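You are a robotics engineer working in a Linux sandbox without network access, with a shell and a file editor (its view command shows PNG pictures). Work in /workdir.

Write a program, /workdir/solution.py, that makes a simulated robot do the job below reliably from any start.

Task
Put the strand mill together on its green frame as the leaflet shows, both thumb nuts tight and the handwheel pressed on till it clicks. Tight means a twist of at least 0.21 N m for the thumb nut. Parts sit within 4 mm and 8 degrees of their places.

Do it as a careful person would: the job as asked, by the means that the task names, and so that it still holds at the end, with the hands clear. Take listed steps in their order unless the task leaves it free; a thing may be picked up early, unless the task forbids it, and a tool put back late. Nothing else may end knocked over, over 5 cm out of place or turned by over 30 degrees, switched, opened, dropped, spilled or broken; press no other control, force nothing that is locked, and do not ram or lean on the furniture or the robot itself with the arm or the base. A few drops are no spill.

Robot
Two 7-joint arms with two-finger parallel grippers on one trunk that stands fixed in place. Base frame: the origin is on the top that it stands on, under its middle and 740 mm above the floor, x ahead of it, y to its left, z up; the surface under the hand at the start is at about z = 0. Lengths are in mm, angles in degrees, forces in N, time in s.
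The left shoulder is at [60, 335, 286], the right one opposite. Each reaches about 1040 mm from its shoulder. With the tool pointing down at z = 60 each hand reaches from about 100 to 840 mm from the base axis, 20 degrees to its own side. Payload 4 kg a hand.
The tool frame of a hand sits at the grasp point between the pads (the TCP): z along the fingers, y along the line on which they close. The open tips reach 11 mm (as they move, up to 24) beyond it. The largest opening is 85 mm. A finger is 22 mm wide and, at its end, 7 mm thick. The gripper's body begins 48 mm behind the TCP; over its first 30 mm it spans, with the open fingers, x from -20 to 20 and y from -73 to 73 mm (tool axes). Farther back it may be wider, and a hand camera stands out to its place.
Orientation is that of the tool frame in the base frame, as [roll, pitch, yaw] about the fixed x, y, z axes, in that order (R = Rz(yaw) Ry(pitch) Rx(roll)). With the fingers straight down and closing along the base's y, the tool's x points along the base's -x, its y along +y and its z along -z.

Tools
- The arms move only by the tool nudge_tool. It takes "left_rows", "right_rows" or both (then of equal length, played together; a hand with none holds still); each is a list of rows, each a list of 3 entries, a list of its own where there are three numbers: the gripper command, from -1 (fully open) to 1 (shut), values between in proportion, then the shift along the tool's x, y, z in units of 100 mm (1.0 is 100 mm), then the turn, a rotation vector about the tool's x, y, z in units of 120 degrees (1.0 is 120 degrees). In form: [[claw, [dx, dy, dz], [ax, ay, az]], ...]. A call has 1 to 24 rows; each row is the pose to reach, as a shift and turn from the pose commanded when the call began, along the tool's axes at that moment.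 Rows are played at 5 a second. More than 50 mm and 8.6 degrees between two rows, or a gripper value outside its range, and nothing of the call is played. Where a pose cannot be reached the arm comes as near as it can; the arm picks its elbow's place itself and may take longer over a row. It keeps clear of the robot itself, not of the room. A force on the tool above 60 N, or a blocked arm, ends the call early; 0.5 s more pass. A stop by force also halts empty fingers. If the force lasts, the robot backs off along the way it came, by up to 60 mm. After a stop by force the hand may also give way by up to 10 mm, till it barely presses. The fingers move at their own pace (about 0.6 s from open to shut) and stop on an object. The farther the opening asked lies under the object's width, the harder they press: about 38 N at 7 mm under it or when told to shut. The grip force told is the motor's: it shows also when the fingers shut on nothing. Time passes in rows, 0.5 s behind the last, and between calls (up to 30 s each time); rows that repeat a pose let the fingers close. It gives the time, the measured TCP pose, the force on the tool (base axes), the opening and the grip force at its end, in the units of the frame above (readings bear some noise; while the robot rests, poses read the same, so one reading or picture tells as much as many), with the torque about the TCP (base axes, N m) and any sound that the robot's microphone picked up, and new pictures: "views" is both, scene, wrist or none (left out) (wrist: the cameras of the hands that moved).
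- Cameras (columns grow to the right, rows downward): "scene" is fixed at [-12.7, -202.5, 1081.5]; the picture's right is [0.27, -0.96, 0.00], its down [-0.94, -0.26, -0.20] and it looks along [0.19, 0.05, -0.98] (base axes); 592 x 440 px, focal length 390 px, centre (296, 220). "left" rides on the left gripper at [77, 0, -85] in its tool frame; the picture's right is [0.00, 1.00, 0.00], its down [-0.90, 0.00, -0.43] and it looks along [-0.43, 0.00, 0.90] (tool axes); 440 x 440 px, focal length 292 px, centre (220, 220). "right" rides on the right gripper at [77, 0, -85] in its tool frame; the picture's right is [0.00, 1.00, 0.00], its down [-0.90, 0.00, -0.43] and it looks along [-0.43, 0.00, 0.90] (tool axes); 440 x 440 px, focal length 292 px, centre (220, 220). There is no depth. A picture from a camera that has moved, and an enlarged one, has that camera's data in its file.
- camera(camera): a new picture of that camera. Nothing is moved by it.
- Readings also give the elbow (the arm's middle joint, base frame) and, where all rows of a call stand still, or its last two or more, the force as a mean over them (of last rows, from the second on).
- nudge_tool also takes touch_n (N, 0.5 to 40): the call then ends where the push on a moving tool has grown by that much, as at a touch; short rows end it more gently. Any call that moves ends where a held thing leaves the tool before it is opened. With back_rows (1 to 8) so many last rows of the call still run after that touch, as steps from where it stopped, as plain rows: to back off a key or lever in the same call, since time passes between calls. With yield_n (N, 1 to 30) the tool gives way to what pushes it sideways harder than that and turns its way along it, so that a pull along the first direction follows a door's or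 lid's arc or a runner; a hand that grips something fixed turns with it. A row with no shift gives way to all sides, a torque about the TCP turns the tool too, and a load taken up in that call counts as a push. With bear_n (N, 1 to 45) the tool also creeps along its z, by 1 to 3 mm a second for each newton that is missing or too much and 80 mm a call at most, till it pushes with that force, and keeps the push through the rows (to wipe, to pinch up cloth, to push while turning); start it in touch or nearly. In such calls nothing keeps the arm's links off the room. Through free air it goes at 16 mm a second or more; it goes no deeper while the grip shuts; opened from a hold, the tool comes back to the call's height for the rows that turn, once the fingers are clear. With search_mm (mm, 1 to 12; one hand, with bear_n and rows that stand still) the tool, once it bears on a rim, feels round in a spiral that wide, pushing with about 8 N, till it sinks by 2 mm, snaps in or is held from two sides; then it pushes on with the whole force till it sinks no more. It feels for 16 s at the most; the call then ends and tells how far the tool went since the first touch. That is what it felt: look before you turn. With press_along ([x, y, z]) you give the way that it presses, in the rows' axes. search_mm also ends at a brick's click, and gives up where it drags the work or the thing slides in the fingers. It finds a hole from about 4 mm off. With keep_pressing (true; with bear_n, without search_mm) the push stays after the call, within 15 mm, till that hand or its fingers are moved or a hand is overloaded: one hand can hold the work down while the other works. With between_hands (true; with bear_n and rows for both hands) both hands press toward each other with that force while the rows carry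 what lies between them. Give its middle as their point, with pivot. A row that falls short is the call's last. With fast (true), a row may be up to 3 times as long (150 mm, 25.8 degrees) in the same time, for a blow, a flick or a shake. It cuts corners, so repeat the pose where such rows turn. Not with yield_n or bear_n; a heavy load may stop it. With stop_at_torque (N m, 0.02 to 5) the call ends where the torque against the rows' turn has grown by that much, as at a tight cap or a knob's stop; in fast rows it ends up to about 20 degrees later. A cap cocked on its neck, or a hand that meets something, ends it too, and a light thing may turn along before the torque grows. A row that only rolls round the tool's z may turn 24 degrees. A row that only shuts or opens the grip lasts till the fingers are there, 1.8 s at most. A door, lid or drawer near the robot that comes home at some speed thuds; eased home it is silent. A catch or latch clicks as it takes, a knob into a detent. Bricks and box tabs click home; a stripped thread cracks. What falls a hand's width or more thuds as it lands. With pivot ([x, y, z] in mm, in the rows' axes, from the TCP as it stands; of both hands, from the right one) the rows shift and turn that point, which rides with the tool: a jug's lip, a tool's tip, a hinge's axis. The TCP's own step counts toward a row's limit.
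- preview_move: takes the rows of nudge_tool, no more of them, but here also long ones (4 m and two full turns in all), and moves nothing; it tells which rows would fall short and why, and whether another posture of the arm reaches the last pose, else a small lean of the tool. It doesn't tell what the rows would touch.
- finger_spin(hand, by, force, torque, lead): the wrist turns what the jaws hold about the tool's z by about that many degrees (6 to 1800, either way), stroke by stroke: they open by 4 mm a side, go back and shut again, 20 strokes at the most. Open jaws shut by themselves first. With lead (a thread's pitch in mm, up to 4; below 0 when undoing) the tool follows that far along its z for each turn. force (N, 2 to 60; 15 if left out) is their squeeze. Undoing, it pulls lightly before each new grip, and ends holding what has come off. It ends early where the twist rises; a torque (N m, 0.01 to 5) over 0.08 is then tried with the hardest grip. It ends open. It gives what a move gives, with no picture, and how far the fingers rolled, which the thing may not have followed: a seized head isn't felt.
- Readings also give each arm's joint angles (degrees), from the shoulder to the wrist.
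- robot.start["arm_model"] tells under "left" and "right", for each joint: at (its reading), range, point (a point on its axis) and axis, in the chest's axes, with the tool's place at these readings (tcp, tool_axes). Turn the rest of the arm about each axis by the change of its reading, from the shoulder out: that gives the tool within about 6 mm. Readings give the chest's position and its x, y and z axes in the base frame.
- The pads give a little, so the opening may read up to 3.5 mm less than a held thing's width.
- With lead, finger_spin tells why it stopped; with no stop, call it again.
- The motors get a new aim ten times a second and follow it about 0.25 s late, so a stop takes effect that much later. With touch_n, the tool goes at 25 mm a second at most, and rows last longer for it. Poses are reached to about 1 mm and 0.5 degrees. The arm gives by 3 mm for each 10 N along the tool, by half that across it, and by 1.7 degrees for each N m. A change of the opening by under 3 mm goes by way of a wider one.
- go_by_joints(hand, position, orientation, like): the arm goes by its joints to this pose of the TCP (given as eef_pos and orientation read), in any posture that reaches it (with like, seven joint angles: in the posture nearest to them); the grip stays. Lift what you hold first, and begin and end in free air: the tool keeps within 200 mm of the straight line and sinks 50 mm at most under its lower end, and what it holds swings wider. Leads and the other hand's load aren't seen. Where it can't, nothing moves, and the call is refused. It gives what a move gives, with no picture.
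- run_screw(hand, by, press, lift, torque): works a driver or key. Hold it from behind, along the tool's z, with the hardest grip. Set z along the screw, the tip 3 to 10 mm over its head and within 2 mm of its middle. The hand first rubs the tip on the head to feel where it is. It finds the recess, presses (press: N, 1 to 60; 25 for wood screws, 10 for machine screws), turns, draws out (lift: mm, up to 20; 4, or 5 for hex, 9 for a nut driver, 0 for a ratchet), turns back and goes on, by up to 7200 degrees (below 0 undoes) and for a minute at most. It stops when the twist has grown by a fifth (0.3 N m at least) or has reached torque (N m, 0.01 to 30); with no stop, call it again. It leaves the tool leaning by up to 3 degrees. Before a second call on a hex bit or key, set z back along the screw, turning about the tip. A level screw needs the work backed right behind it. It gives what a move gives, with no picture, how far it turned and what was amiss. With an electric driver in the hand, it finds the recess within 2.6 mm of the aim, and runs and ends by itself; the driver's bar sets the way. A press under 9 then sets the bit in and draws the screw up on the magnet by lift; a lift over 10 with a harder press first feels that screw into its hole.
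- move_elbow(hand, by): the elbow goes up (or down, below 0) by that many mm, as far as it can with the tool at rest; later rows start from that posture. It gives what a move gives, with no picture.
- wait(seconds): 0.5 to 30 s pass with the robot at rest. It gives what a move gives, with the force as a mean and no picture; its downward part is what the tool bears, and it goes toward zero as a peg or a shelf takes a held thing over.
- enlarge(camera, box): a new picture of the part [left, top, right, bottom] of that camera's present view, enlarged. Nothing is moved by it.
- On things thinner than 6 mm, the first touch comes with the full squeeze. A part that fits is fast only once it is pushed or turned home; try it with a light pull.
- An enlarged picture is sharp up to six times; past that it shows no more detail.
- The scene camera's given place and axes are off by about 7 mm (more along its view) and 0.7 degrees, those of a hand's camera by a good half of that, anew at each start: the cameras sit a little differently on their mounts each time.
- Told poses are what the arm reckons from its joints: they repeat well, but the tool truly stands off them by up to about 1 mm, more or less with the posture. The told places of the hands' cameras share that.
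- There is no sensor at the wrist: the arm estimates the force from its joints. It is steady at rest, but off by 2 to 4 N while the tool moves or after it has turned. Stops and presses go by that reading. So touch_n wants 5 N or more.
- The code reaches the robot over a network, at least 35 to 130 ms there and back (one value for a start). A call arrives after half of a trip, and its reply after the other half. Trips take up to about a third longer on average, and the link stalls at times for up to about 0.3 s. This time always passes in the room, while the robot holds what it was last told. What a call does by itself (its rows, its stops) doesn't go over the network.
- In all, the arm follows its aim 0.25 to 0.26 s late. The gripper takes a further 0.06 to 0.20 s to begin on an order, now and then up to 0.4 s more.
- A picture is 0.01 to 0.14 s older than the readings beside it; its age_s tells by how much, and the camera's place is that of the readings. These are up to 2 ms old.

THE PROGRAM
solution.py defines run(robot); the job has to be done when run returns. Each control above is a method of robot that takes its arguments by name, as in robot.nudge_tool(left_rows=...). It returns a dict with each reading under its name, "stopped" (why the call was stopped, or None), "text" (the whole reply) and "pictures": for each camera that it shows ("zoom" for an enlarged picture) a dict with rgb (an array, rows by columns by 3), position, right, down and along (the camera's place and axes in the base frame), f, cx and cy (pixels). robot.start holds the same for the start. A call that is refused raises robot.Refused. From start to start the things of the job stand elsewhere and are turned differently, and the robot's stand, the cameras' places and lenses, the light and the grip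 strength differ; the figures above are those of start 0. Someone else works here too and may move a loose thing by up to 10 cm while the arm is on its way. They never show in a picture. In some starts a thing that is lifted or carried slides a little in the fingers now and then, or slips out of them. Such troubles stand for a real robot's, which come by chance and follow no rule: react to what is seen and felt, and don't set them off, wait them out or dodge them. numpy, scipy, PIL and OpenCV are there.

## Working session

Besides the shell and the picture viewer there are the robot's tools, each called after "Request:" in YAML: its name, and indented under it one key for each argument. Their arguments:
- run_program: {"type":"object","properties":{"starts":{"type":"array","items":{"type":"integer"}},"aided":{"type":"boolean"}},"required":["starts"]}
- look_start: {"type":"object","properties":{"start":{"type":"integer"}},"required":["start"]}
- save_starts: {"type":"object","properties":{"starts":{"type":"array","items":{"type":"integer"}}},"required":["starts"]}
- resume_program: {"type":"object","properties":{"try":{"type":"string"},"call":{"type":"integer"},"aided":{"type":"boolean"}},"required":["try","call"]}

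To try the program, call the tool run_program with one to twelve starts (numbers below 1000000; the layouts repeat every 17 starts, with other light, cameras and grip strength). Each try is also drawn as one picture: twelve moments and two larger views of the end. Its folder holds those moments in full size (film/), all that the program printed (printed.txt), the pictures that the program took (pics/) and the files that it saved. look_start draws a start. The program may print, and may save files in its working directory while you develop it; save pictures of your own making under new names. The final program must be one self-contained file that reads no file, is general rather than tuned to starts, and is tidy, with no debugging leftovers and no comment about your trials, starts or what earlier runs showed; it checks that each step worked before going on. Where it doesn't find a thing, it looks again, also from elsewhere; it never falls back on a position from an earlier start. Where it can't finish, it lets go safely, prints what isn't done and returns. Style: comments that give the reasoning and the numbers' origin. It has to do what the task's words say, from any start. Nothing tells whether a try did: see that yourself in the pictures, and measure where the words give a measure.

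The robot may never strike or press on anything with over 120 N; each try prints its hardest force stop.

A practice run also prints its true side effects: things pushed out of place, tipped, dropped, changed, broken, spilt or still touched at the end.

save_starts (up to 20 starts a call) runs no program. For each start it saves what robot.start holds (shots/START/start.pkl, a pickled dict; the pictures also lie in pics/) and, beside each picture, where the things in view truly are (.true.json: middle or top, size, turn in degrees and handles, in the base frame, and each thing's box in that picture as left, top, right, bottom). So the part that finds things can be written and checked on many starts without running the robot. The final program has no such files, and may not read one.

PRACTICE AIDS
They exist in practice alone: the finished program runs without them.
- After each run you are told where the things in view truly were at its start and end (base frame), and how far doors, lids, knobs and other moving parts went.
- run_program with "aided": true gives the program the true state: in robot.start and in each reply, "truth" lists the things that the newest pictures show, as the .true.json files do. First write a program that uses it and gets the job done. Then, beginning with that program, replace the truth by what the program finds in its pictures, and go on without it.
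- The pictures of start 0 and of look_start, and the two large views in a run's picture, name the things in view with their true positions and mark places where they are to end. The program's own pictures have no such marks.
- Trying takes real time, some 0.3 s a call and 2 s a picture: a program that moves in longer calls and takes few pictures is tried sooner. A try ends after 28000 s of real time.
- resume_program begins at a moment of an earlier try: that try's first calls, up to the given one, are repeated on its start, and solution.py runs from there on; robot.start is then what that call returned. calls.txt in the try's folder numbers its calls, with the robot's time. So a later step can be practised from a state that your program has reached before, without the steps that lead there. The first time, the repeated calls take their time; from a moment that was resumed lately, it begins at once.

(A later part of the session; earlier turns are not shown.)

Request:
run_program:
  starts: [102,103,104,105,106,107,108,109,110,111,112,113]

```text
start 102: the program ran to its end; ended at 1416 s after 475 calls; force stops 0; side effects: none; picture: runs/029_start102/film.png
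truly, at the start (base frame, mm): brass bearing block middle [46.0, -202.0, 8.0], turned 177.0 degrees; black spacer block middle [195.0, 176.0, 26.0], turned -56.0 degrees; brass bearing block middle [239.0, 246.0, 18.0], turned -90.0 degrees; brass bearing block middle [364.0, 187.0, 18.0], turned -52.0 degrees; black spacer block middle [154.0, -3.0, 16.0], turned -136.0 degrees; brass bearing block middle [339.0, 247.0, 18.0], turned -90.0 degrees; top plate middle [400.0, -76.0, 15.0], turned -91.0 degrees; silver grooved roller middle [224.0, -351.0, 32.0], turned 4.0 degrees; white grooved roller middle [291.0, -341.0, 32.0], turned -3.0 degrees; thumb nut middle [321.0, -145.0, 18.0], turned 176.0 degrees; thumb nut middle [411.0, -206.0, 8.0], turned 73.0 degrees; red handwheel middle [368.0, -429.0, 38.0], turned -179.0 degrees; mill leaflet middle [581.0, -108.0, 133.0], turned -81.0 degrees; roller board middle [299.0, -351.0, 17.0], turned -89.0 degrees; window lid middle [465.0, -575.0, 17.0], turned -90.0 degrees; gold divider middle [327.0, -575.0, 22.0], turned -90.0 degrees
truly, at the end (base frame, mm): brass bearing block middle [270.0, -160.0, 42.0], turned -90.0 degrees; black spacer block middle [270.0, -160.0, 64.0], turned -90.0 degrees; brass bearing block middle [270.0, -160.0, 87.0], turned 90.0 degrees; top plate middle [270.0, -89.0, 109.0], turned -90.0 degrees; white grooved roller middle [270.0, -90.0, 80.0], turned 0.0 degrees; thumb nut middle [246.0, -20.0, 109.0], turned -175.0 degrees; thumb nut middle [294.0, -160.0, 109.0], turned 70.0 degrees; red handwheel middle [270.0, -196.0, 49.0], turned 180.0 degrees; gold divider middle [219.0, -575.0, 22.0], turned -90.0 degrees; gold divider middle [255.0, -575.0, 22.0], turned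 -90.0 degrees; gold divider middle [291.0, -575.0, 22.0], turned -90.0 degrees; gold divider middle [327.0, -575.0, 22.0], turned -90.0 degrees; divider rack middle [273.0, -575.0, 9.0], turned -90.0 degrees; red gift box middle [305.0, -805.0, 26.0], turned -90.0 degrees; window lid middle [465.0, -575.0, 17.0], turned -90.0 degrees
looking round: done
left lower bearing block: done
right lower bearing block: done
silver roller: done
left spacer block: done
right spacer block: done
white roller: done
left upper bearing block: done
right upper bearing block: done
top plate: done
left thumb nut: done
right thumb nut: done
handwheel: done
hands clear: done
The strand mill is together.

start 103: the program ran to its end; ended at 1605 s after 526 calls; force stops 0; side effects: none; picture: runs/029_start103/film.png
truly, at the start (base frame, mm): brass bearing block middle [59.0, 216.0, 8.0], turned 1.0 degrees; black spacer block middle [223.0, 120.0, 26.0], turned 146.0 degrees; brass bearing block middle [281.0, 462.0, 18.0], turned -105.0 degrees; brass bearing block middle [90.0, 45.0, 8.0], turned -6.0 degrees; black spacer block middle [115.0, 401.0, 16.0], turned 82.0 degrees; brass bearing block middle [377.0, 436.0, 18.0], turned -105.0 degrees; top plate middle [351.0, 149.0, 15.0], turned -80.0 degrees; silver grooved roller middle [186.0, -122.0, 32.0], turned 2.0 degrees; white grooved roller middle [253.0, -115.0, 32.0], turned -5.0 degrees; thumb nut middle [420.0, -116.0, 8.0], turned -89.0 degrees; thumb nut middle [369.0, 30.0, 8.0], turned -179.0 degrees; red handwheel middle [328.0, -206.0, 38.0], turned 179.0 degrees; mill leaflet middle [549.0, 132.0, 133.0], turned -90.0 degrees; block board middle [311.0, 381.0, 5.0], turned -105.0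 degrees; roller board middle [261.0, -125.0, 17.0], turned -91.0 degrees
truly, at the end (base frame, mm): black spacer block middle [220.0, 180.0, 64.0], turned 90.0 degrees; brass bearing block middle [220.0, 39.0, 42.0], turned -90.0 degrees; black spacer block middle [220.0, 40.0, 64.0], turned -90.0 degrees; brass bearing block middle [220.0, 40.0, 87.0], turned -90.0 degrees; top plate middle [220.0, 111.0, 109.0], turned -90.0 degrees; white grooved roller middle [220.0, 110.0, 80.0], turned -180.0 degrees; thumb nut middle [244.0, 40.0, 109.0], turned 122.0 degrees; thumb nut middle [196.0, 180.0, 109.0], turned -15.0 degrees; red handwheel middle [220.0, 4.0, 49.0], turned 0.0 degrees; red gift box middle [255.0, -605.0, 26.0], turned -90.0 degrees; orange laddu middle [263.0, -764.0, 23.0], turned -129.0 degrees; orange laddu middle [190.0, -764.0, 23.0], turned 90.0 degrees; cup of fried rings middle [336.0, -764.0, 20.0], turned 12.0 degrees; gift box leaflet middle [524.0, -715.0, 133.0], turned -90.0 degrees; square steel tray middle [263.0, -837.0, 6.0], turned -90.0 degrees; gold divider middle [241.0, -375.0, 22.0], turned -90.0 degrees
looking round: done
left lower bearing block: done
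right lower bearing block: done
silver roller: done
left spacer block: done
right spacer block: done
white roller: done
left upper bearing block: done
right upper bearing block: done
top plate: done
left thumb nut: done
right thumb nut: done
handwheel: done
hands clear: done
The strand mill is together.

start 104: the program ran to its end; ended at 1737 s after 591 calls; force stops 0; side effects: none; picture: runs/029_start104/film.png
truly, at the start (base frame, mm): brass bearing block middle [340.0, 303.0, 18.0], turned -163.0 degrees; black spacer block middle [518.0, 344.0, 16.0], turned 104.0 degrees; brass bearing block middle [200.0, 425.0, 18.0], turned -72.0 degrees; brass bearing block middle [196.0, 144.0, 14.0], turned 130.0 degrees; black spacer block middle [111.0, 176.0, 16.0], turned 126.0 degrees; brass bearing block middle [295.0, 456.0, 18.0], turned -72.0 degrees; top plate middle [393.0, 99.0, 15.0], turned -85.0 degrees; silver grooved roller middle [191.0, -129.0, 32.0], turned 0.0 degrees; white grooved roller middle [259.0, -124.0, 32.0], turned -6.0 degrees; thumb nut middle [469.0, -207.0, 8.0], turned -29.0 degrees; thumb nut middle [283.0, 147.0, 18.0], turned -157.0 degrees; red handwheel middle [330.0, -217.0, 38.0], turned 177.0 degrees; mill leaflet middle [590.0, 69.0, 133.0], turned -80.0 degrees; block board middle [270.0, 374.0, 5.0], turned -72.0 degrees; second light switch rocker middle [736.0, 387.0, 503.0], turned to 7.0 degrees (shut -7.0, open 7.0); light switch rocker middle [736.0, 414.0, 503.0], turned to 7.0 degrees (shut -7.0, open 7.0)
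truly, at the end (base frame, mm): brass bearing block middle [269.0, 40.0, 42.0], turned 90.0 degrees; black spacer block middle [269.0, 40.0, 64.0], turned 90.0 degrees; black spacer block middle [270.0, 180.0, 64.0], turned -90.0 degrees; brass bearing block middle [270.0, 40.0, 87.0], turned 89.0 degrees; top plate middle [271.0, 110.0, 109.0], turned 90.0 degrees; silver grooved roller middle [270.0, 102.0, 49.0], turned 0.0 degrees; white grooved roller middle [270.0, 110.0, 80.0], turned 180.0 degrees; thumb nut middle [294.0, 40.0, 109.0], turned 39.0 degrees; thumb nut middle [246.0, 180.0, 109.0], turned -143.0 degrees; red handwheel middle [269.0, 4.0, 49.0], turned 0.0 degrees; red gift box middle [305.0, -605.0, 26.0], turned -90.0 degrees; orange laddu middle [240.0, -764.0, 23.0], turned 90.0 degrees; orange laddu middle [313.0, -764.0, 23.0], turned -129.0 degrees; cup of fried rings middle [386.0, -764.0, 20.0], turned 12.0 degrees; square steel tray middle [313.0, -837.0, 6.0], turned -90.0 degrees; gold divider middle [219.0, -375.0, 22.0], turned -90.0 degrees
truly, parts that move: second light switch rocker turns from -7 (shut) to 7 (open) degrees: 7 at the start, 7 to 7 on the way, 7 at the end; light switch rocker turns from -7 (shut) to 7 (open) degrees: 7 at the start, 7 to 7 on the way, 7 at the end
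looking round: done
left lower bearing block: the thumb nut is not seen where it lay
left lower bearing block: the thumb nut no longer lies where it did
left lower bearing block: done
right lower bearing block: stopped in row 1 (left hand): the held thing left the tool; the commanded pose is now the measured one
right lower bearing block: done
silver roller: done
left spacer block: done
right spacer block: stopped in row 5 (left hand): the held thing left the tool; the commanded pose is now the measured one
right spacer block: done
white roller: done
left upper bearing block: done
right upper bearing block: done
top plate: done
left thumb nut: done
right thumb nut: done
handwheel: done
hands clear: done
The strand mill is together.

start 105: the program ran to its end; ended at 1547 s after 510 calls; force stops 0; side effects: none; picture: runs/029_start105/film.png
truly, at the start (base frame, mm): brass bearing block middle [411.0, 188.0, 8.0], turned 135.0 degrees; black spacer block middle [90.0, -217.0, 16.0], turned 33.0 degrees; brass bearing block middle [124.0, 171.0, 18.0], turned -78.0 degrees; brass bearing block middle [107.0, 11.0, 17.0], turned 122.0 degrees; black spacer block middle [464.0, 71.0, 16.0], turned 141.0 degrees; brass bearing block middle [221.0, 191.0, 18.0], turned -78.0 degrees; top plate middle [354.0, -151.0, 15.0], turned -90.0 degrees; silver grooved roller middle [183.0, -376.0, 32.0], turned 1.0 degrees; white grooved roller middle [250.0, -369.0, 32.0], turned -5.0 degrees; thumb nut middle [-7.0, -236.0, 8.0], turned -141.0 degrees; thumb nut middle [383.0, -374.0, 8.0], turned 139.0 degrees; red handwheel middle [323.0, -461.0, 38.0], turned 178.0 degrees; mill leaflet middle [537.0, -210.0, 133.0], turned -86.0 degrees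; roller board middle [258.0, -380.0, 17.0], turned -92.0 degrees; window lid middle [415.0, -625.0, 17.0], turned -90.0 degrees; gold divider middle [277.0, -625.0, 22.0], turned -90.0 degrees
truly, at the end (base frame, mm): brass bearing block middle [220.0, -210.0, 42.0], turned 90.0 degrees; black spacer block middle [220.0, -70.0, 64.0], turned 90.0 degrees; brass bearing block middle [221.0, -71.0, 87.0], turned 90.0 degrees; brass bearing block middle [220.0, -70.0, 42.0], turned 90.0 degrees; black spacer block middle [221.0, -210.0, 64.0], turned 90.0 degrees; brass bearing block middle [220.0, -210.0, 87.0], turned -90.0 degrees; top plate middle [221.0, -139.0, 109.0], turned 90.0 degrees; silver grooved roller middle [220.0, -148.0, 49.0], turned 0.0 degrees; white grooved roller middle [220.0, -139.0, 80.0], turned -180.0 degrees; thumb nut middle [196.0, -70.0, 109.0], turned -79.0 degrees; thumb nut middle [244.0, -210.0, 109.0], turned 133.0 degrees; red handwheel middle [220.0, -246.0, 49.0], turned 180.0 degrees; gold divider middle [241.0, -625.0, 22.0], turned -90.0 degrees; gold divider middle [205.0, -625.0, 22.0], turned -90.0 degrees; gold divider middle [277.0, -625.0, 22.0], turned -90.0 degrees; gold divider middle [169.0, -625.0, 22.0], turned -90.0 degrees
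looking round: done
left lower bearing block: done
right lower bearing block: done
silver roller: done
left spacer block: done
right spacer block: done
white roller: done
left upper bearing block: done
right upper bearing block: done
top plate: done
left thumb nut: done
right thumb nut: stopped (right hand): the held thing left the tool; the commanded pose is now the measured one
right thumb nut: done
handwheel: done
hands clear: done
The strand mill is together.

start 106: the program ran to its end; ended at 1714 s after 596 calls; force stops 0; side effects: none; picture: runs/029_start106/film.png
truly, at the start (base frame, mm): brass bearing block middle [78.0, 99.0, 8.0], turned 166.0 degrees; black spacer block middle [-7.0, 213.0, 16.0], turned 83.0 degrees; brass bearing block middle [225.0, 321.0, 18.0], turned -89.0 degrees; brass bearing block middle [431.0, 277.0, 8.0], turned 174.0 degrees; black spacer block middle [230.0, 193.0, 26.0], turned -12.0 degrees; brass bearing block middle [325.0, 322.0, 18.0], turned -89.0 degrees; top plate middle [347.0, 26.0, 15.0], turned -89.0 degrees; silver grooved roller middle [190.0, -224.0, 32.0], turned 4.0 degrees; white grooved roller middle [257.0, -214.0, 32.0], turned -3.0 degrees; thumb nut middle [403.0, -171.0, 8.0], turned 118.0 degrees; thumb nut middle [109.0, -21.0, 8.0], turned -127.0 degrees; red handwheel middle [334.0, -302.0, 38.0], turned -179.0 degrees; mill leaflet middle [555.0, -90.0, 133.0], turned -93.0 degrees; block board middle [275.0, 251.0, 5.0], turned -89.0 degrees; roller board middle [265.0, -224.0, 17.0], turned -89.0 degrees
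truly, at the end (base frame, mm): brass bearing block middle [220.0, 80.0, 42.0], turned -90.0 degrees; black spacer block middle [220.0, -60.0, 64.0], turned -90.0 degrees; brass bearing block middle [220.0, -60.0, 42.0], turned 90.0 degrees; black spacer block middle [220.0, 81.0, 64.0], turned 90.0 degrees; brass bearing block middle [220.0, -60.0, 87.0], turned -90.0 degrees; top plate middle [220.0, 11.0, 109.0], turned -90.0 degrees; silver grooved roller middle [220.0, 3.0, 49.0], turned -180.0 degrees; thumb nut middle [244.0, -60.0, 109.0], turned -76.0 degrees; thumb nut middle [196.0, 80.0, 109.0], turned 106.0 degrees; red handwheel middle [220.0, -95.0, 49.0], turned -180.0 degrees; red gift box middle [255.0, -705.0, 26.0], turned -90.0 degrees; gold divider middle [241.0, -475.0, 22.0], turned -90.0 degrees; gold divider middle [205.0, -475.0, 22.0], turned -90.0 degrees; gold divider middle [277.0, -475.0, 22.0], turned -90.0 degrees; gold divider middle [169.0, -475.0, 22.0], turned -90.0 degrees; divider rack middle [223.0, -475.0, 9.0], turned -90.0 degrees
looking round: done
left lower bearing block: done
right lower bearing block: done
silver roller: done
left spacer block: done
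right spacer block: stopped (right hand): the held thing left the tool; the commanded pose is now the measured one
right spacer block: done
white roller: done
left upper bearing block: done
right upper bearing block: done
top plate: done
left thumb nut: the thumb nut is not seen where it lay
left thumb nut: done
right thumb nut: done
handwheel: done
hands clear: done
The strand mill is together.

start 107: the program ran to its end; ended at 1560 s after 526 calls; force stops 0; side effects: none; picture: runs/029_start107/film.png
truly, at the start (base frame, mm): brass bearing block middle [291.0, 426.0, 8.0], turned 145.0 degrees; black spacer block middle [105.0, 20.0, 16.0], turned 107.0 degrees; brass bearing block middle [211.0, 324.0, 18.0], turned -89.0 degrees; brass bearing block middle [356.0, 159.0, 18.0], turned -151.0 degrees; black spacer block middle [213.0, -21.0, 26.0], turned -79.0 degrees; brass bearing block middle [311.0, 325.0, 18.0], turned -89.0 degrees; top plate middle [326.0, 25.0, 15.0], turned -92.0 degrees; silver grooved roller middle [198.0, -238.0, 32.0], turned 2.0 degrees; white grooved roller middle [265.0, -233.0, 32.0], turned -5.0 degrees; thumb nut middle [325.0, -243.0, 18.0], turned 156.0 degrees; thumb nut middle [307.0, -100.0, 8.0], turned 0.0 degrees; red handwheel middle [337.0, -326.0, 38.0], turned 177.0 degrees; mill leaflet middle [537.0, 48.0, 133.0], turned -79.0 degrees; block board middle [262.0, 254.0, 5.0], turned -89.0 degrees; second light switch rocker middle [686.0, 287.0, 503.0], turned to 7.0 degrees (shut -7.0, open 7.0); light switch rocker middle [686.0, 314.0, 503.0], turned to 7.0 degrees (shut -7.0, open 7.0)
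truly, at the end (base frame, mm): brass bearing block middle [220.0, -60.0, 42.0], turned -90.0 degrees; black spacer block middle [220.0, -60.0, 64.0], turned -90.0 degrees; brass bearing block middle [220.0, 80.0, 87.0], turned -90.0 degrees; brass bearing block middle [220.0, 80.0, 42.0], turned 90.0 degrees; black spacer block middle [220.0, 80.0, 64.0], turned 90.0 degrees; brass bearing block middle [220.0, -60.0, 87.0], turned -90.0 degrees; top plate middle [220.0, 9.0, 109.0], turned -90.0 degrees; silver grooved roller middle [220.0, 2.0, 49.0], turned 0.0 degrees; white grooved roller middle [220.0, 10.0, 80.0], turned 0.0 degrees; thumb nut middle [244.0, -60.0, 109.0], turned 168.0 degrees; red handwheel middle [220.0, -96.0, 49.0], turned 0.0 degrees; red gift box middle [255.0, -705.0, 26.0], turned -90.0 degrees; gold divider middle [241.0, -475.0, 22.0], turned -90.0 degrees; gold divider middle [205.0, -475.0, 22.0], turned -90.0 degrees; gold divider middle [277.0, -475.0, 22.0], turned -90.0 degrees; gold divider middle [169.0, -475.0, 22.0], turned -90.0 degrees
truly, parts that move: second light switch rocker turns from -7 (shut) to 7 (open) degrees: 7 at the start, 7 to 7 on the way, 7 at the end; light switch rocker turns from -7 (shut) to 7 (open) degrees: 7 at the start, 7 to 7 on the way, 7 at the end
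looking round: done
left lower bearing block: done
right lower bearing block: done
silver roller: done
left spacer block: done
right spacer block: done
white roller: done
left upper bearing block: done
right upper bearing block: done
top plate: done
left thumb nut: done
right thumb nut: done
handwheel: done
hands clear: done
The strand mill is together.

start 108: the program ran to its end; ended at 1518 s after 524 calls; force stops 0; side effects: none; picture: runs/029_start108/film.png
truly, at the start (base frame, mm): brass bearing block middle [416.0, 654.0, 8.0], turned 119.0 degrees; black spacer block middle [106.0, 519.0, 26.0], turned 57.0 degrees; brass bearing block middle [95.0, 600.0, 18.0], turned -50.0 degrees; brass bearing block middle [151.0, 303.0, 8.0], turned 126.0 degrees; black spacer block middle [202.0, 364.0, 23.0], turned -110.0 degrees; brass bearing block middle [172.0, 664.0, 18.0], turned -50.0 degrees; top plate middle [374.0, 335.0, 15.0], turned -96.0 degrees; silver grooved roller middle [145.0, 67.0, 32.0], turned 3.0 degrees; white grooved roller middle [212.0, 76.0, 32.0], turned -3.0 degrees; thumb nut middle [357.0, 522.0, 8.0], turned -42.0 degrees; thumb nut middle [453.0, 175.0, 8.0], turned -107.0 degrees; red handwheel middle [289.0, -13.0, 38.0], turned -180.0 degrees; roller board middle [220.0, 66.0, 17.0], turned -90.0 degrees; gold divider middle [327.0, -175.0, 22.0], turned -90.0 degrees; mill leaflet middle [615.0, 305.0, 133.0], turned -86.0 degrees; gold divider middle [291.0, -175.0, 22.0], turned -90.0 degrees
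truly, at the end (base frame, mm): brass bearing block middle [270.0, 380.0, 42.0], turned 90.0 degrees; black spacer block middle [270.0, 380.0, 64.0], turned -90.0 degrees; brass bearing block middle [269.0, 240.0, 42.0], turned 90.0 degrees; black spacer block middle [270.0, 240.0, 64.0], turned -90.0 degrees; brass bearing block middle [270.0, 240.0, 87.0], turned 90.0 degrees; top plate middle [269.0, 310.0, 109.0], turned -90.0 degrees; silver grooved roller middle [270.0, 302.0, 49.0], turned 180.0 degrees; white grooved roller middle [270.0, 310.0, 80.0], turned 180.0 degrees; thumb nut middle [246.0, 380.0, 109.0], turned 5.0 degrees; thumb nut middle [294.0, 240.0, 109.0], turned -26.0 degrees; red handwheel middle [269.0, 204.0, 49.0], turned 179.0 degrees; orange laddu middle [240.0, -564.0, 23.0], turned 90.0 degrees; orange laddu middle [313.0, -564.0, 23.0], turned -129.0 degrees; block board middle [178.0, 578.0, 5.0], turned -50.0 degrees; square steel tray middle [313.0, -637.0, 6.0], turned -90.0 degrees; cup of fried rings middle [386.0, -564.0, 20.0], turned 12.0 degrees
looking round: done
left lower bearing block: done
right lower bearing block: done
silver roller: done
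left spacer block: done
right spacer block: done
white roller: done
left upper bearing block: done
right upper bearing block: done
top plate: done
left thumb nut: done
right thumb nut: done
handwheel: done
hands clear: done
The strand mill is together.

start 109: the program ran to its end; ended at 1786 s after 618 calls; force stops 0; side effects: none; picture: runs/029_start109/film.png
truly, at the start (base frame, mm): brass bearing block middle [149.0, 122.0, 8.0], turned -66.0 degrees; black spacer block middle [376.0, 69.0, 26.0], turned 94.0 degrees; brass bearing block middle [280.0, 209.0, 18.0], turned -82.0 degrees; brass bearing block middle [194.0, -124.0, 14.0], turned 96.0 degrees; black spacer block middle [462.0, 332.0, 16.0], turned -106.0 degrees; brass bearing block middle [380.0, 223.0, 18.0], turned -82.0 degrees; top plate middle [429.0, -70.0, 15.0], turned -84.0 degrees; silver grooved roller middle [212.0, -338.0, 32.0], turned 12.0 degrees; white grooved roller middle [277.0, -319.0, 32.0], turned 5.0 degrees; thumb nut middle [290.0, -71.0, 18.0], turned -137.0 degrees; thumb nut middle [450.0, -235.0, 8.0], turned 134.0 degrees; red handwheel middle [365.0, -396.0, 38.0], turned -172.0 degrees; window lid middle [465.0, -575.0, 17.0], turned -90.0 degrees; block board middle [339.0, 147.0, 5.0], turned -82.0 degrees; roller board middle [286.0, -327.0, 17.0], turned -82.0 degrees; gold divider middle [327.0, -575.0, 22.0], turned -90.0 degrees
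truly, at the end (base frame, mm): brass bearing block middle [271.0, -160.0, 42.0], turned 90.0 degrees; black spacer block middle [270.0, -20.0, 64.0], turned -90.0 degrees; brass bearing block middle [270.0, -20.0, 87.0], turned -90.0 degrees; brass bearing block middle [270.0, -20.0, 42.0], turned 90.0 degrees; black spacer block middle [270.0, -160.0, 64.0], turned 90.0 degrees; brass bearing block middle [270.0, -160.0, 87.0], turned -90.0 degrees; top plate middle [270.0, -91.0, 109.0], turned -90.0 degrees; thumb nut middle [246.0, -20.0, 109.0], turned 84.0 degrees; thumb nut middle [294.0, -160.0, 109.0], turned 66.0 degrees; red handwheel middle [270.0, -196.0, 49.0], turned 179.0 degrees; gold divider middle [219.0, -575.0, 22.0], turned -90.0 degrees; gold divider middle [255.0, -575.0, 22.0], turned -90.0 degrees; gold divider middle [291.0, -575.0, 22.0], turned -90.0 degrees; gold divider middle [327.0, -575.0, 22.0], turned -90.0 degrees; divider rack middle [273.0, -575.0, 9.0], turned -90.0 degrees; red gift box middle [305.0, -805.0, 26.0], turned -90.0 degrees
looking round: done
left lower bearing block: done
right lower bearing block: stopped (right hand): the held thing left the tool; the commanded pose is now the measured one
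right lower bearing block: done
silver roller: done
left spacer block: done
right spacer block: done
white roller: done
left upper bearing block: done
right upper bearing block: done
top plate: stopped (right hand): the held thing left the tool; the commanded pose is now the measured one
top plate: done
left thumb nut: done
right thumb nut: done
handwheel: done
hands clear: done
The strand mill is together.

start 110: the program ran to its end; ended at 1569 s after 525 calls; force stops 0; side effects: none; picture: runs/029_start110/film.png
truly, at the start (base frame, mm): brass bearing block middle [201.0, 38.0, 8.0], turned -14.0 degrees; black spacer block middle [161.0, -119.0, 16.0], turned -177.0 degrees; brass bearing block middle [304.0, 238.0, 18.0], turned -93.0 degrees; brass bearing block middle [208.0, 321.0, 8.0], turned 56.0 degrees; black spacer block middle [278.0, -88.0, 26.0], turned 152.0 degrees; brass bearing block middle [404.0, 233.0, 18.0], turned -93.0 degrees; top plate middle [397.0, -124.0, 15.0], turned -84.0 degrees; silver grooved roller middle [200.0, -343.0, 32.0], turned 4.0 degrees; white grooved roller middle [267.0, -334.0, 32.0], turned -3.0 degrees; thumb nut middle [525.0, -336.0, 8.0], turned 104.0 degrees; thumb nut middle [133.0, -191.0, 8.0], turned -168.0 degrees; red handwheel middle [344.0, -423.0, 38.0], turned -180.0 degrees; block board middle [350.0, 166.0, 5.0], turned -93.0 degrees; mill leaflet middle [603.0, -53.0, 133.0], turned -95.0 degrees; roller board middle [275.0, -344.0, 17.0], turned -90.0 degrees; window lid middle [465.0, -575.0, 17.0], turned -90.0 degrees
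truly, at the end (base frame, mm): brass bearing block middle [270.0, -20.0, 42.0], turned 90.0 degrees; black spacer block middle [270.0, -160.0, 64.0], turned -90.0 degrees; brass bearing block middle [270.0, -19.0, 87.0], turned -90.0 degrees; brass bearing block middle [270.0, -160.0, 42.0], turned -90.0 degrees; black spacer block middle [270.0, -20.0, 64.0], turned -90.0 degrees; brass bearing block middle [270.0, -160.0, 87.0], turned 90.0 degrees; top plate middle [271.0, -89.0, 109.0], turned 90.0 degrees; thumb nut middle [294.0, -160.0, 109.0], turned 177.0 degrees; thumb nut middle [246.0, -20.0, 109.0], turned 101.0 degrees; red handwheel middle [270.0, -196.0, 49.0], turned -180.0 degrees; gold divider middle [219.0, -575.0, 22.0], turned -90.0 degrees; gold divider middle [255.0, -575.0, 22.0], turned -90.0 degrees; gold divider middle [291.0, -575.0, 22.0], turned -90.0 degrees; gold divider middle [327.0, -575.0, 22.0], turned -90.0 degrees; divider rack middle [273.0, -575.0, 9.0], turned -90.0 degrees; red gift box middle [305.0, -805.0, 26.0], turned -90.0 degrees
looking round: done
left lower bearing block: the black spacer block is not seen where it lay
left lower bearing block: the black spacer block no longer lies where it did
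left lower bearing block: done
right lower bearing block: done
silver roller: done
left spacer block: done
right spacer block: done
white roller: done
left upper bearing block: done
right upper bearing block: done
top plate: done
left thumb nut: done
right thumb nut: done
handwheel: done
hands clear: done
The strand mill is together.

start 111: the program ran to its end; ended at 1670 s after 541 calls; force stops 0; side effects: none; picture: runs/029_start111/film.png
truly, at the start (base frame, mm): brass bearing block middle [139.0, -20.0, 8.0], turned 103.0 degrees; black spacer block middle [126.0, 183.0, 16.0], turned 135.0 degrees; brass bearing block middle [263.0, 270.0, 18.0], turned -98.0 degrees; brass bearing block middle [207.0, 357.0, 8.0], turned 129.0 degrees; black spacer block middle [310.0, -51.0, 26.0], turned -86.0 degrees; brass bearing block middle [362.0, 256.0, 18.0], turned -98.0 degrees; top plate middle [130.0, -149.0, 15.0], turned 74.0 degrees; silver grooved roller middle [230.0, -280.0, 32.0], turned 1.0 degrees; white grooved roller middle [298.0, -273.0, 32.0], turned -6.0 degrees; thumb nut middle [223.0, 94.0, 11.0], turned -1.0 degrees; thumb nut middle [446.0, -286.0, 8.0], turned -155.0 degrees; red handwheel middle [371.0, -366.0, 38.0], turned 178.0 degrees; mill leaflet middle [606.0, -72.0, 133.0], turned -86.0 degrees; block board middle [303.0, 193.0, 5.0], turned -98.0 degrees
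truly, at the end (base frame, mm): brass bearing block middle [270.0, 30.0, 42.0], turned 90.0 degrees; black spacer block middle [270.0, -110.0, 64.0], turned 90.0 degrees; brass bearing block middle [270.0, 30.0, 87.0], turned -90.0 degrees; brass bearing block middle [270.0, -110.0, 42.0], turned 90.0 degrees; black spacer block middle [269.0, 30.0, 64.0], turned -90.0 degrees; brass bearing block middle [270.0, -109.0, 87.0], turned -90.0 degrees; top plate middle [270.0, -40.0, 109.0], turned 90.0 degrees; silver grooved roller middle [270.0, -48.0, 49.0], turned -180.0 degrees; thumb nut middle [246.0, 30.0, 109.0], turned 97.0 degrees; thumb nut middle [294.0, -110.0, 109.0], turned -81.0 degrees; red handwheel middle [270.0, -146.0, 49.0], turned -180.0 degrees; gold divider middle [219.0, -525.0, 22.0], turned -90.0 degrees; gold divider middle [255.0, -525.0, 22.0], turned -90.0 degrees; gold divider middle [291.0, -525.0, 22.0], turned -90.0 degrees; gold divider middle [327.0, -525.0, 22.0], turned -90.0 degrees; red gift box middle [305.0, -755.0, 26.0], turned -90.0 degrees
looking round: done
left lower bearing block: done
right lower bearing block: done
silver roller: done
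left spacer block: done
right spacer block: done
white roller: done
left upper bearing block: done
right upper bearing block: stopped in row 6 (left hand): the held thing left the tool; the commanded pose is now the measured one
right upper bearing block: done
top plate: done
left thumb nut: done
right thumb nut: done
handwheel: done
hands clear: done
The strand mill is together.

start 112: the program ran to its end; ended at 1625 s after 548 calls; force stops 0; side effects: none; picture: runs/029_start112/film.png
truly, at the start (base frame, mm): brass bearing block middle [137.0, 137.0, 8.0], turned 84.0 degrees; black spacer block middle [445.0, 469.0, 16.0], turned 77.0 degrees; brass bearing block middle [244.0, 401.0, 18.0], turned -88.0 degrees; brass bearing block middle [376.0, 233.0, 17.0], turned 130.0 degrees; black spacer block middle [217.0, 492.0, 16.0], turned -46.0 degrees; brass bearing block middle [344.0, 405.0, 18.0], turned -88.0 degrees; top plate middle [404.0, 63.0, 15.0], turned -94.0 degrees; silver grooved roller middle [137.0, -154.0, 32.0], turned 12.0 degrees; white grooved roller middle [202.0, -135.0, 32.0], turned 6.0 degrees; thumb nut middle [267.0, 218.0, 14.0], turned 0.0 degrees; thumb nut middle [392.0, -234.0, 8.0], turned -64.0 degrees; red handwheel middle [291.0, -211.0, 38.0], turned -171.0 degrees; mill leaflet middle [601.0, 188.0, 133.0], turned -93.0 degrees; block board middle [296.0, 333.0, 5.0], turned -88.0 degrees; roller board middle [211.0, -143.0, 17.0], turned -81.0 degrees
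truly, at the end (base frame, mm): brass bearing block middle [270.0, 40.0, 42.0], turned 90.0 degrees; black spacer block middle [270.0, 40.0, 64.0], turned 90.0 degrees; black spacer block middle [270.0, 180.0, 64.0], turned -90.0 degrees; brass bearing block middle [270.0, 40.0, 87.0], turned 90.0 degrees; top plate middle [270.0, 110.0, 109.0], turned 90.0 degrees; white grooved roller middle [270.0, 110.0, 80.0], turned 0.0 degrees; thumb nut middle [294.0, 40.0, 109.0], turned -174.0 degrees; thumb nut middle [246.0, 180.0, 109.0], turned -6.0 degrees; red handwheel middle [270.0, 4.0, 49.0], turned 180.0 degrees; red gift box middle [305.0, -605.0, 26.0], turned -90.0 degrees; orange laddu middle [240.0, -764.0, 23.0], turned 90.0 degrees; orange laddu middle [313.0, -764.0, 23.0], turned -129.0 degrees; square steel tray middle [313.0, -837.0, 6.0], turned -90.0 degrees; gold divider middle [219.0, -375.0, 22.0], turned -90.0 degrees; gold divider middle [255.0, -375.0, 22.0], turned -90.0 degrees; gold divider middle [291.0, -375.0, 22.0], turned -90.0 degrees
looking round: done
left lower bearing block: the brass bearing block is not seen where it lay
left lower bearing block: the brass bearing block no longer lies where it did
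left lower bearing block: done
right lower bearing block: done
silver roller: done
left spacer block: done
right spacer block: done
white roller: done
left upper bearing block: done
right upper bearing block: done
top plate: done
left thumb nut: done
right thumb nut: done
handwheel: done
hands clear: done
The strand mill is together.

start 113: the program ran to its end; ended at 3697 s after 1524 calls; force stops 0; side effects: none; picture: runs/029_start113/film.png
truly, at the start (base frame, mm): brass bearing block middle [134.0, 80.0, 8.0], turned 47.0 degrees; black spacer block middle [265.0, -26.0, 26.0], turned -178.0 degrees; brass bearing block middle [313.0, 289.0, 18.0], turned -104.0 degrees; brass bearing block middle [274.0, 175.0, 18.0], turned -164.0 degrees; black spacer block middle [364.0, 152.0, 26.0], turned -167.0 degrees; brass bearing block middle [410.0, 264.0, 18.0], turned -104.0 degrees; top plate middle [378.0, -30.0, 15.0], turned 87.0 degrees; silver grooved roller middle [282.0, -271.0, 32.0], turned 12.0 degrees; white grooved roller middle [347.0, -252.0, 32.0], turned 6.0 degrees; thumb nut middle [121.0, -32.0, 8.0], turned 89.0 degrees; thumb nut middle [216.0, -68.0, 18.0], turned 114.0 degrees; red handwheel middle [436.0, -329.0, 38.0], turned -171.0 degrees; mill leaflet middle [605.0, -94.0, 133.0], turned -86.0 degrees; roller board middle [356.0, -261.0, 17.0], turned -81.0 degrees; block board middle [344.0, 209.0, 5.0], turned -104.0 degrees
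truly, at the end (base frame, mm): brass bearing block middle [123.0, -29.0, 8.0], turned 80.0 degrees; black spacer block middle [270.0, -110.0, 65.0], turned -90.0 degrees; brass bearing block middle [270.0, 30.0, 88.0], turned -90.0 degrees; black spacer block middle [270.0, 30.0, 65.0], turned -90.0 degrees; brass bearing block middle [270.0, -110.0, 42.0], turned -90.0 degrees; top plate middle [378.0, -30.0, 15.0], turned 87.0 degrees; silver grooved roller middle [270.0, -49.0, 49.0], turned 0.0 degrees; white grooved roller middle [270.0, -40.0, 80.0], turned 0.0 degrees; thumb nut middle [60.0, -97.0, 8.0], turned -71.0 degrees; thumb nut middle [408.0, -169.0, 18.0], turned -93.0 degrees; red handwheel middle [436.0, -329.0, 38.0], turned -171.0 degrees; gold divider middle [219.0, -525.0, 22.0], turned -90.0 degrees; gold divider middle [255.0, -525.0, 22.0], turned -90.0 degrees; gold divider middle [291.0, -525.0, 22.0], turned -90.0 degrees; gold divider middle [327.0, -525.0, 22.0], turned -90.0 degrees; red gift box middle [305.0, -755.0, 26.0], turned -90.0 degrees
looking round: done
left lower bearing block: done
right lower bearing block: stopped (right hand): the held thing left the tool; the commanded pose is now the measured one
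right lower bearing block: go_by_joints was refused: it found no way there; nothing moved
right lower bearing block: done
silver roller: done
left spacer block: done
right spacer block: the black spacer block is not seen where it lay
right spacer block: the black spacer block no longer lies where it did
right spacer block: done
white roller: done
left upper bearing block: done
right upper bearing block: the brass bearing block cannot be made out where it lay
right upper bearing block: no brass bearing block is to be seen
right upper bearing block: no brass bearing block is to be seen
right upper bearing block: no brass bearing block is to be seen
right upper bearing block: no brass bearing block is to be seen
right upper bearing block: no brass bearing block is to be seen
right upper bearing block: no brass bearing block is to be seen
right upper bearing block: the brass bearing block cannot be made out where it lay
right upper bearing block: no brass bearing block is to be seen
right upper bearing block: no brass bearing block is to be seen
hands clear: done
NOT DONE: right upper bearing block, top plate, left thumb nut, right thumb nut, handwheel
```

```bash
cd /workdir && ls runs/029_start113/pics | wc -l && cut -c1-160 runs/029_start113/calls.txt | sed -n '1,3p' && grep -n -i "left the tool\|refus" runs/029_start113/calls.txt | cut -c1-250 | head; cat dev/tools.py; cat runs/029_start113/pics/026_zoom.json
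```

```text
1112
1 0.8 s nudge_tool
2 2.1 s nudge_tool
3 6.2 s go_by_joints
import glob,pickle,sys,time,json
import numpy as np,cv2
np.set_printoptions(precision=2,suppress=True,linewidth=180)
for _f in sorted(glob.glob('/workdir/src/*.py')): exec(compile(open(_f).read(),_f,'exec'))
def draw(view,items,scale=1,others=()):
    im=cv2.resize(np.ascontiguousarray(view.rgb[:,:,::-1]),None,fx=scale,fy=scale,interpolation=cv2.INTER_CUBIC)
    for shape,pose in items:
        P,a,off,st=match_edges(shape,pose,view,1.0,others)
        for p,o,s in zip((view.project(P)+.5)*scale-.5,off,st):
            cv2.circle(im,tuple(int(round(v*16)) for v in p),12,(255,255,0) if s>0 and abs(o)<.6 else (255,0,255),-1,cv2.LINE_AA,4)
    return im
def sheet(ims,cols,out='/workdir/tmp/m.png',labels=None):
    h=max(i.shape[0] for i in ims);w=max(i.shape[1] for i in ims)
    M=np.zeros(((len(ims)+cols-1)//cols*h,cols*w,3),np.uint8)
    for k,i in enumerate(ims):
        i=np.ascontiguousarray(i)
        if labels: cv2.putText(i,str(labels[k]),(3,12),0,0.4,(0,0,0),3);cv2.putText(i,str(labels[k]),(3,12),0,0.4,(0,255,255),1)
        M[k//cols*h:k//cols*h+i.shape[0],k%cols*w:k%cols*w+i.shape[1]]=i
    cv2.imwrite(out,M)
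def pp(T): return '%s %s'%(T[:3,3].round(2),Rotation.from_matrix(T[:3,:3]).as_euler('xyz',degrees=True).round(2))
def dim_jac(make,dims,pose,view,P,A):
    from scipy.spatial import cKDTree
    eye=apply(inverse(pose),view.eye)
    p0=apply(pose,make(**dims).outline(eye)[0]);idx=cKDTree(p0).query(P)[1];J=[]
    for k in dims:
        for e in (1e-3,-1e-3):
            p1=apply(pose,make(**dict(dims,**{k:dims[k]+e})).outline(eye)[0])
            if len(p1)==len(p0): break
        J.append(((p1-p0)[idx]*A).sum(1)/e)
    return np.array(J).T.reshape(len(P),len(dims))
def measure(make,dims,poses,views,mounts,reaches,free_mount=True,slack=(.5,.1)):
    # views: (view, hand, pose index)
    n=len(views);nd=len(dims);o_m=6*len(poses);o_d=o_m+12;o_v=o_d+nd;N=o_v+6*n
    sl=[np.zeros(6) for v in views]
    for reach in reaches:
        H=np.eye(N)*1e-3;g=np.zeros(N);rms=[]
        for i,(v,h,k) in enumerate(views):
            v.pose=nudged(v.told@mounts[h],sl[i])
            P,A,off,st=match_edges(make(**dims),poses[k],v,reach)
            w=edge_weights(off,st,reach)/.3**2/3
            J=np.zeros((len(P),N));J[:,6*k:6*k+6]=levers(P,A,poses[k][:3,3]);c=-levers(P,A,v.eye)
            m=o_m+6*(h=='right');R=v.pose[:3,:3]
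            if free_mount: J[:,m:m+6]=np.hstack([c[:,:3]@R,c[:,3:]@R])
            J[:,o_v+6*i:o_v+6*i+6]=c
            if reach<=2.5 and nd: J[:,o_d:o_v]=dim_jac(make,dims,poses[k],v,P,A)
            H+=J.T@(J*w[:,None]);g+=J.T@(w*off);rms.append(np.median(abs(off[st>0])))
            pr=1/np.repeat([slack[0],np.radians(slack[1])],3)**2;s=slice(o_v+6*i,o_v+6*i+6)
            H[s,s]+=np.diag(pr);g[s]-=pr*sl[i]
        x=np.linalg.solve(H,g)
        poses=[nudged(p,x[6*k:6*k+6]) for k,p in enumerate(poses)]
        for j,h in enumerate(('left','right')): mounts[h]=mounts[h]@nudged(np.eye(4),x[o_m+6*j:o_m+6*j+6])
        dims={k:dims[k]+x[o_d+j] for j,k in enumerate(dims)}
        for i in range(n): sl[i]+=x[o_v+6*i:o_v+6*i+6]
    print('res',np.array(rms));print({k:round(float(v),2) for k,v in dims.items()})
    for p in poses: print(pp(p))
    return dims,poses,mounts,np.array(sl)*[1,1,1,57.3,57.3,57.3]
def mk(cls,d):
    o=cls.__new__(cls);o.__dict__.update(d);return o
def load_views(run):
    out={}
    with open('/workdir/runs/%s/views.pkl'%run,'rb') as f:
        while True:
            try: d=pickle.load(f)
            except EOFError: break
            v=mk(View,d['view']);v.rgb=cv2.imdecode(v.rgb,1);v.smooth=cv2.GaussianBlur(v.rgb.astype(np.float32),(0,0),0.9)
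            v.covers=[mk(Solid,s) for s in v.covers];d['view']=v
            d['others']=[mk(Solid,s) for s in d.get('others',[])]
            out[d['n']]=d
    return out
SHAPES={k.name:k.shape for k in KINDS};SHAPES['frame']=FRAME
KIND={k.name:k for k in KINDS}
def show(run,ns,cols=3,scale=1,marks=True):
    V=load_views(run) if isinstance(run,str) else run
    sheet([draw(V[n]['view'],[(SHAPES[V[n]['found'][0]],V[n]['found'][1])] if V[n]['found'] and marks else [],scale,V[n]['others']) for n in ns],cols,labels=['%d %s'%(n,V[n]['what']) for n in ns])
RESUME=None
exec(open('/workdir/dev/main.py').read())
class Fake:
    class Refused(Exception): pass
    def set(s,arm,q):
        T=arm.chain.forward(q)[2][0];n=arm.name
        return {n+'_eef_pos':T[:3,3],n+'_orientation':Rotation.from_matrix(T[:3,:3]).as_euler('xyz',degrees=True),n+'_joint angles':q,'stopped':None,'text':''}
    def go_by_joints(s,hand,like,**k): return s.set(s.arms[hand],np.array(like))
def load_state(run,n=None):
    fs=sorted(glob.glob('/workdir/runs/%s/state_*.pkl'%run),key=lambda f:int(f.split('_')[-1][:-4]))
    TRACE['robot']=Fake()
    F=_Unpickler(open(fs[0] if n is None else fs[-1] if n==-1 else '/workdir/runs/%s/state_%d.pkl'%(run,n),'rb')).load()
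    TRACE['robot'].arms={a.name:a for a in F.bench.arms}
    return F
def pic_view(f):
    d=json.load(open(f[:-4]+'.json'));d['rgb']=cv2.imread(f)[:,:,::-1].copy()
    told=pose_of(d['position'],Rotation.from_matrix(np.column_stack([d['right'],d['down'],d['along']])).as_matrix())
    tool=told@inverse(CAMERA)
    return View(d,told,np.eye(4),[s.at(tool) for s in hand_solids(85) if s.pose[2,3]>-85])
def calib_views(run):
    fs=sorted(glob.glob('/workdir/runs/%s/pics/*.png'%run));z=[i for i,f in enumerate(fs) if 'zoom' in f]
    n=next(k for k in range(1,len(z)) if z[k]!=z[k-1]+1)
    return [pic_view(fs[i]) for i in z[:n]]
def topview(b,spots=(),out='/workdir/tmp/m.png'):
    s=0.7;im=np.full((int(800*s),int(1400*s),3),255,np.uint8)
    px=lambda p:np.round(np.stack([(700-p[...,1])*s,(720-p[...,0])*s],-1)).astype(np.int32)
    for p in px(Map.GRID[::3,::3][b.bare[::3,::3]>1]): cv2.circle(im,tuple(int(v) for v in p),1,(200,220,240),-1)
    for group,col in ((b.boards,(100,150,200)),(b.backdrop+b.clutter,(200,120,120)),(b.cradles,(0,100,150)),(b.mill(),(0,120,0)),(MAST+[a.column() for a in b.arms],(60,60,60))):
        for so in group: cv2.polylines(im,[cv2.convexHull(px(so.skin(max(5,so.half.max()/4))))],True,col,1)
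    for k,p in enumerate(spots): cv2.putText(im,str(k),tuple(int(v) for v in px(p)+[-4,4]),0,0.5,(0,0,255),2)
    cv2.imwrite(out,im)cat: runs/029_start113/pics/026_zoom.json: No such file or directory
```

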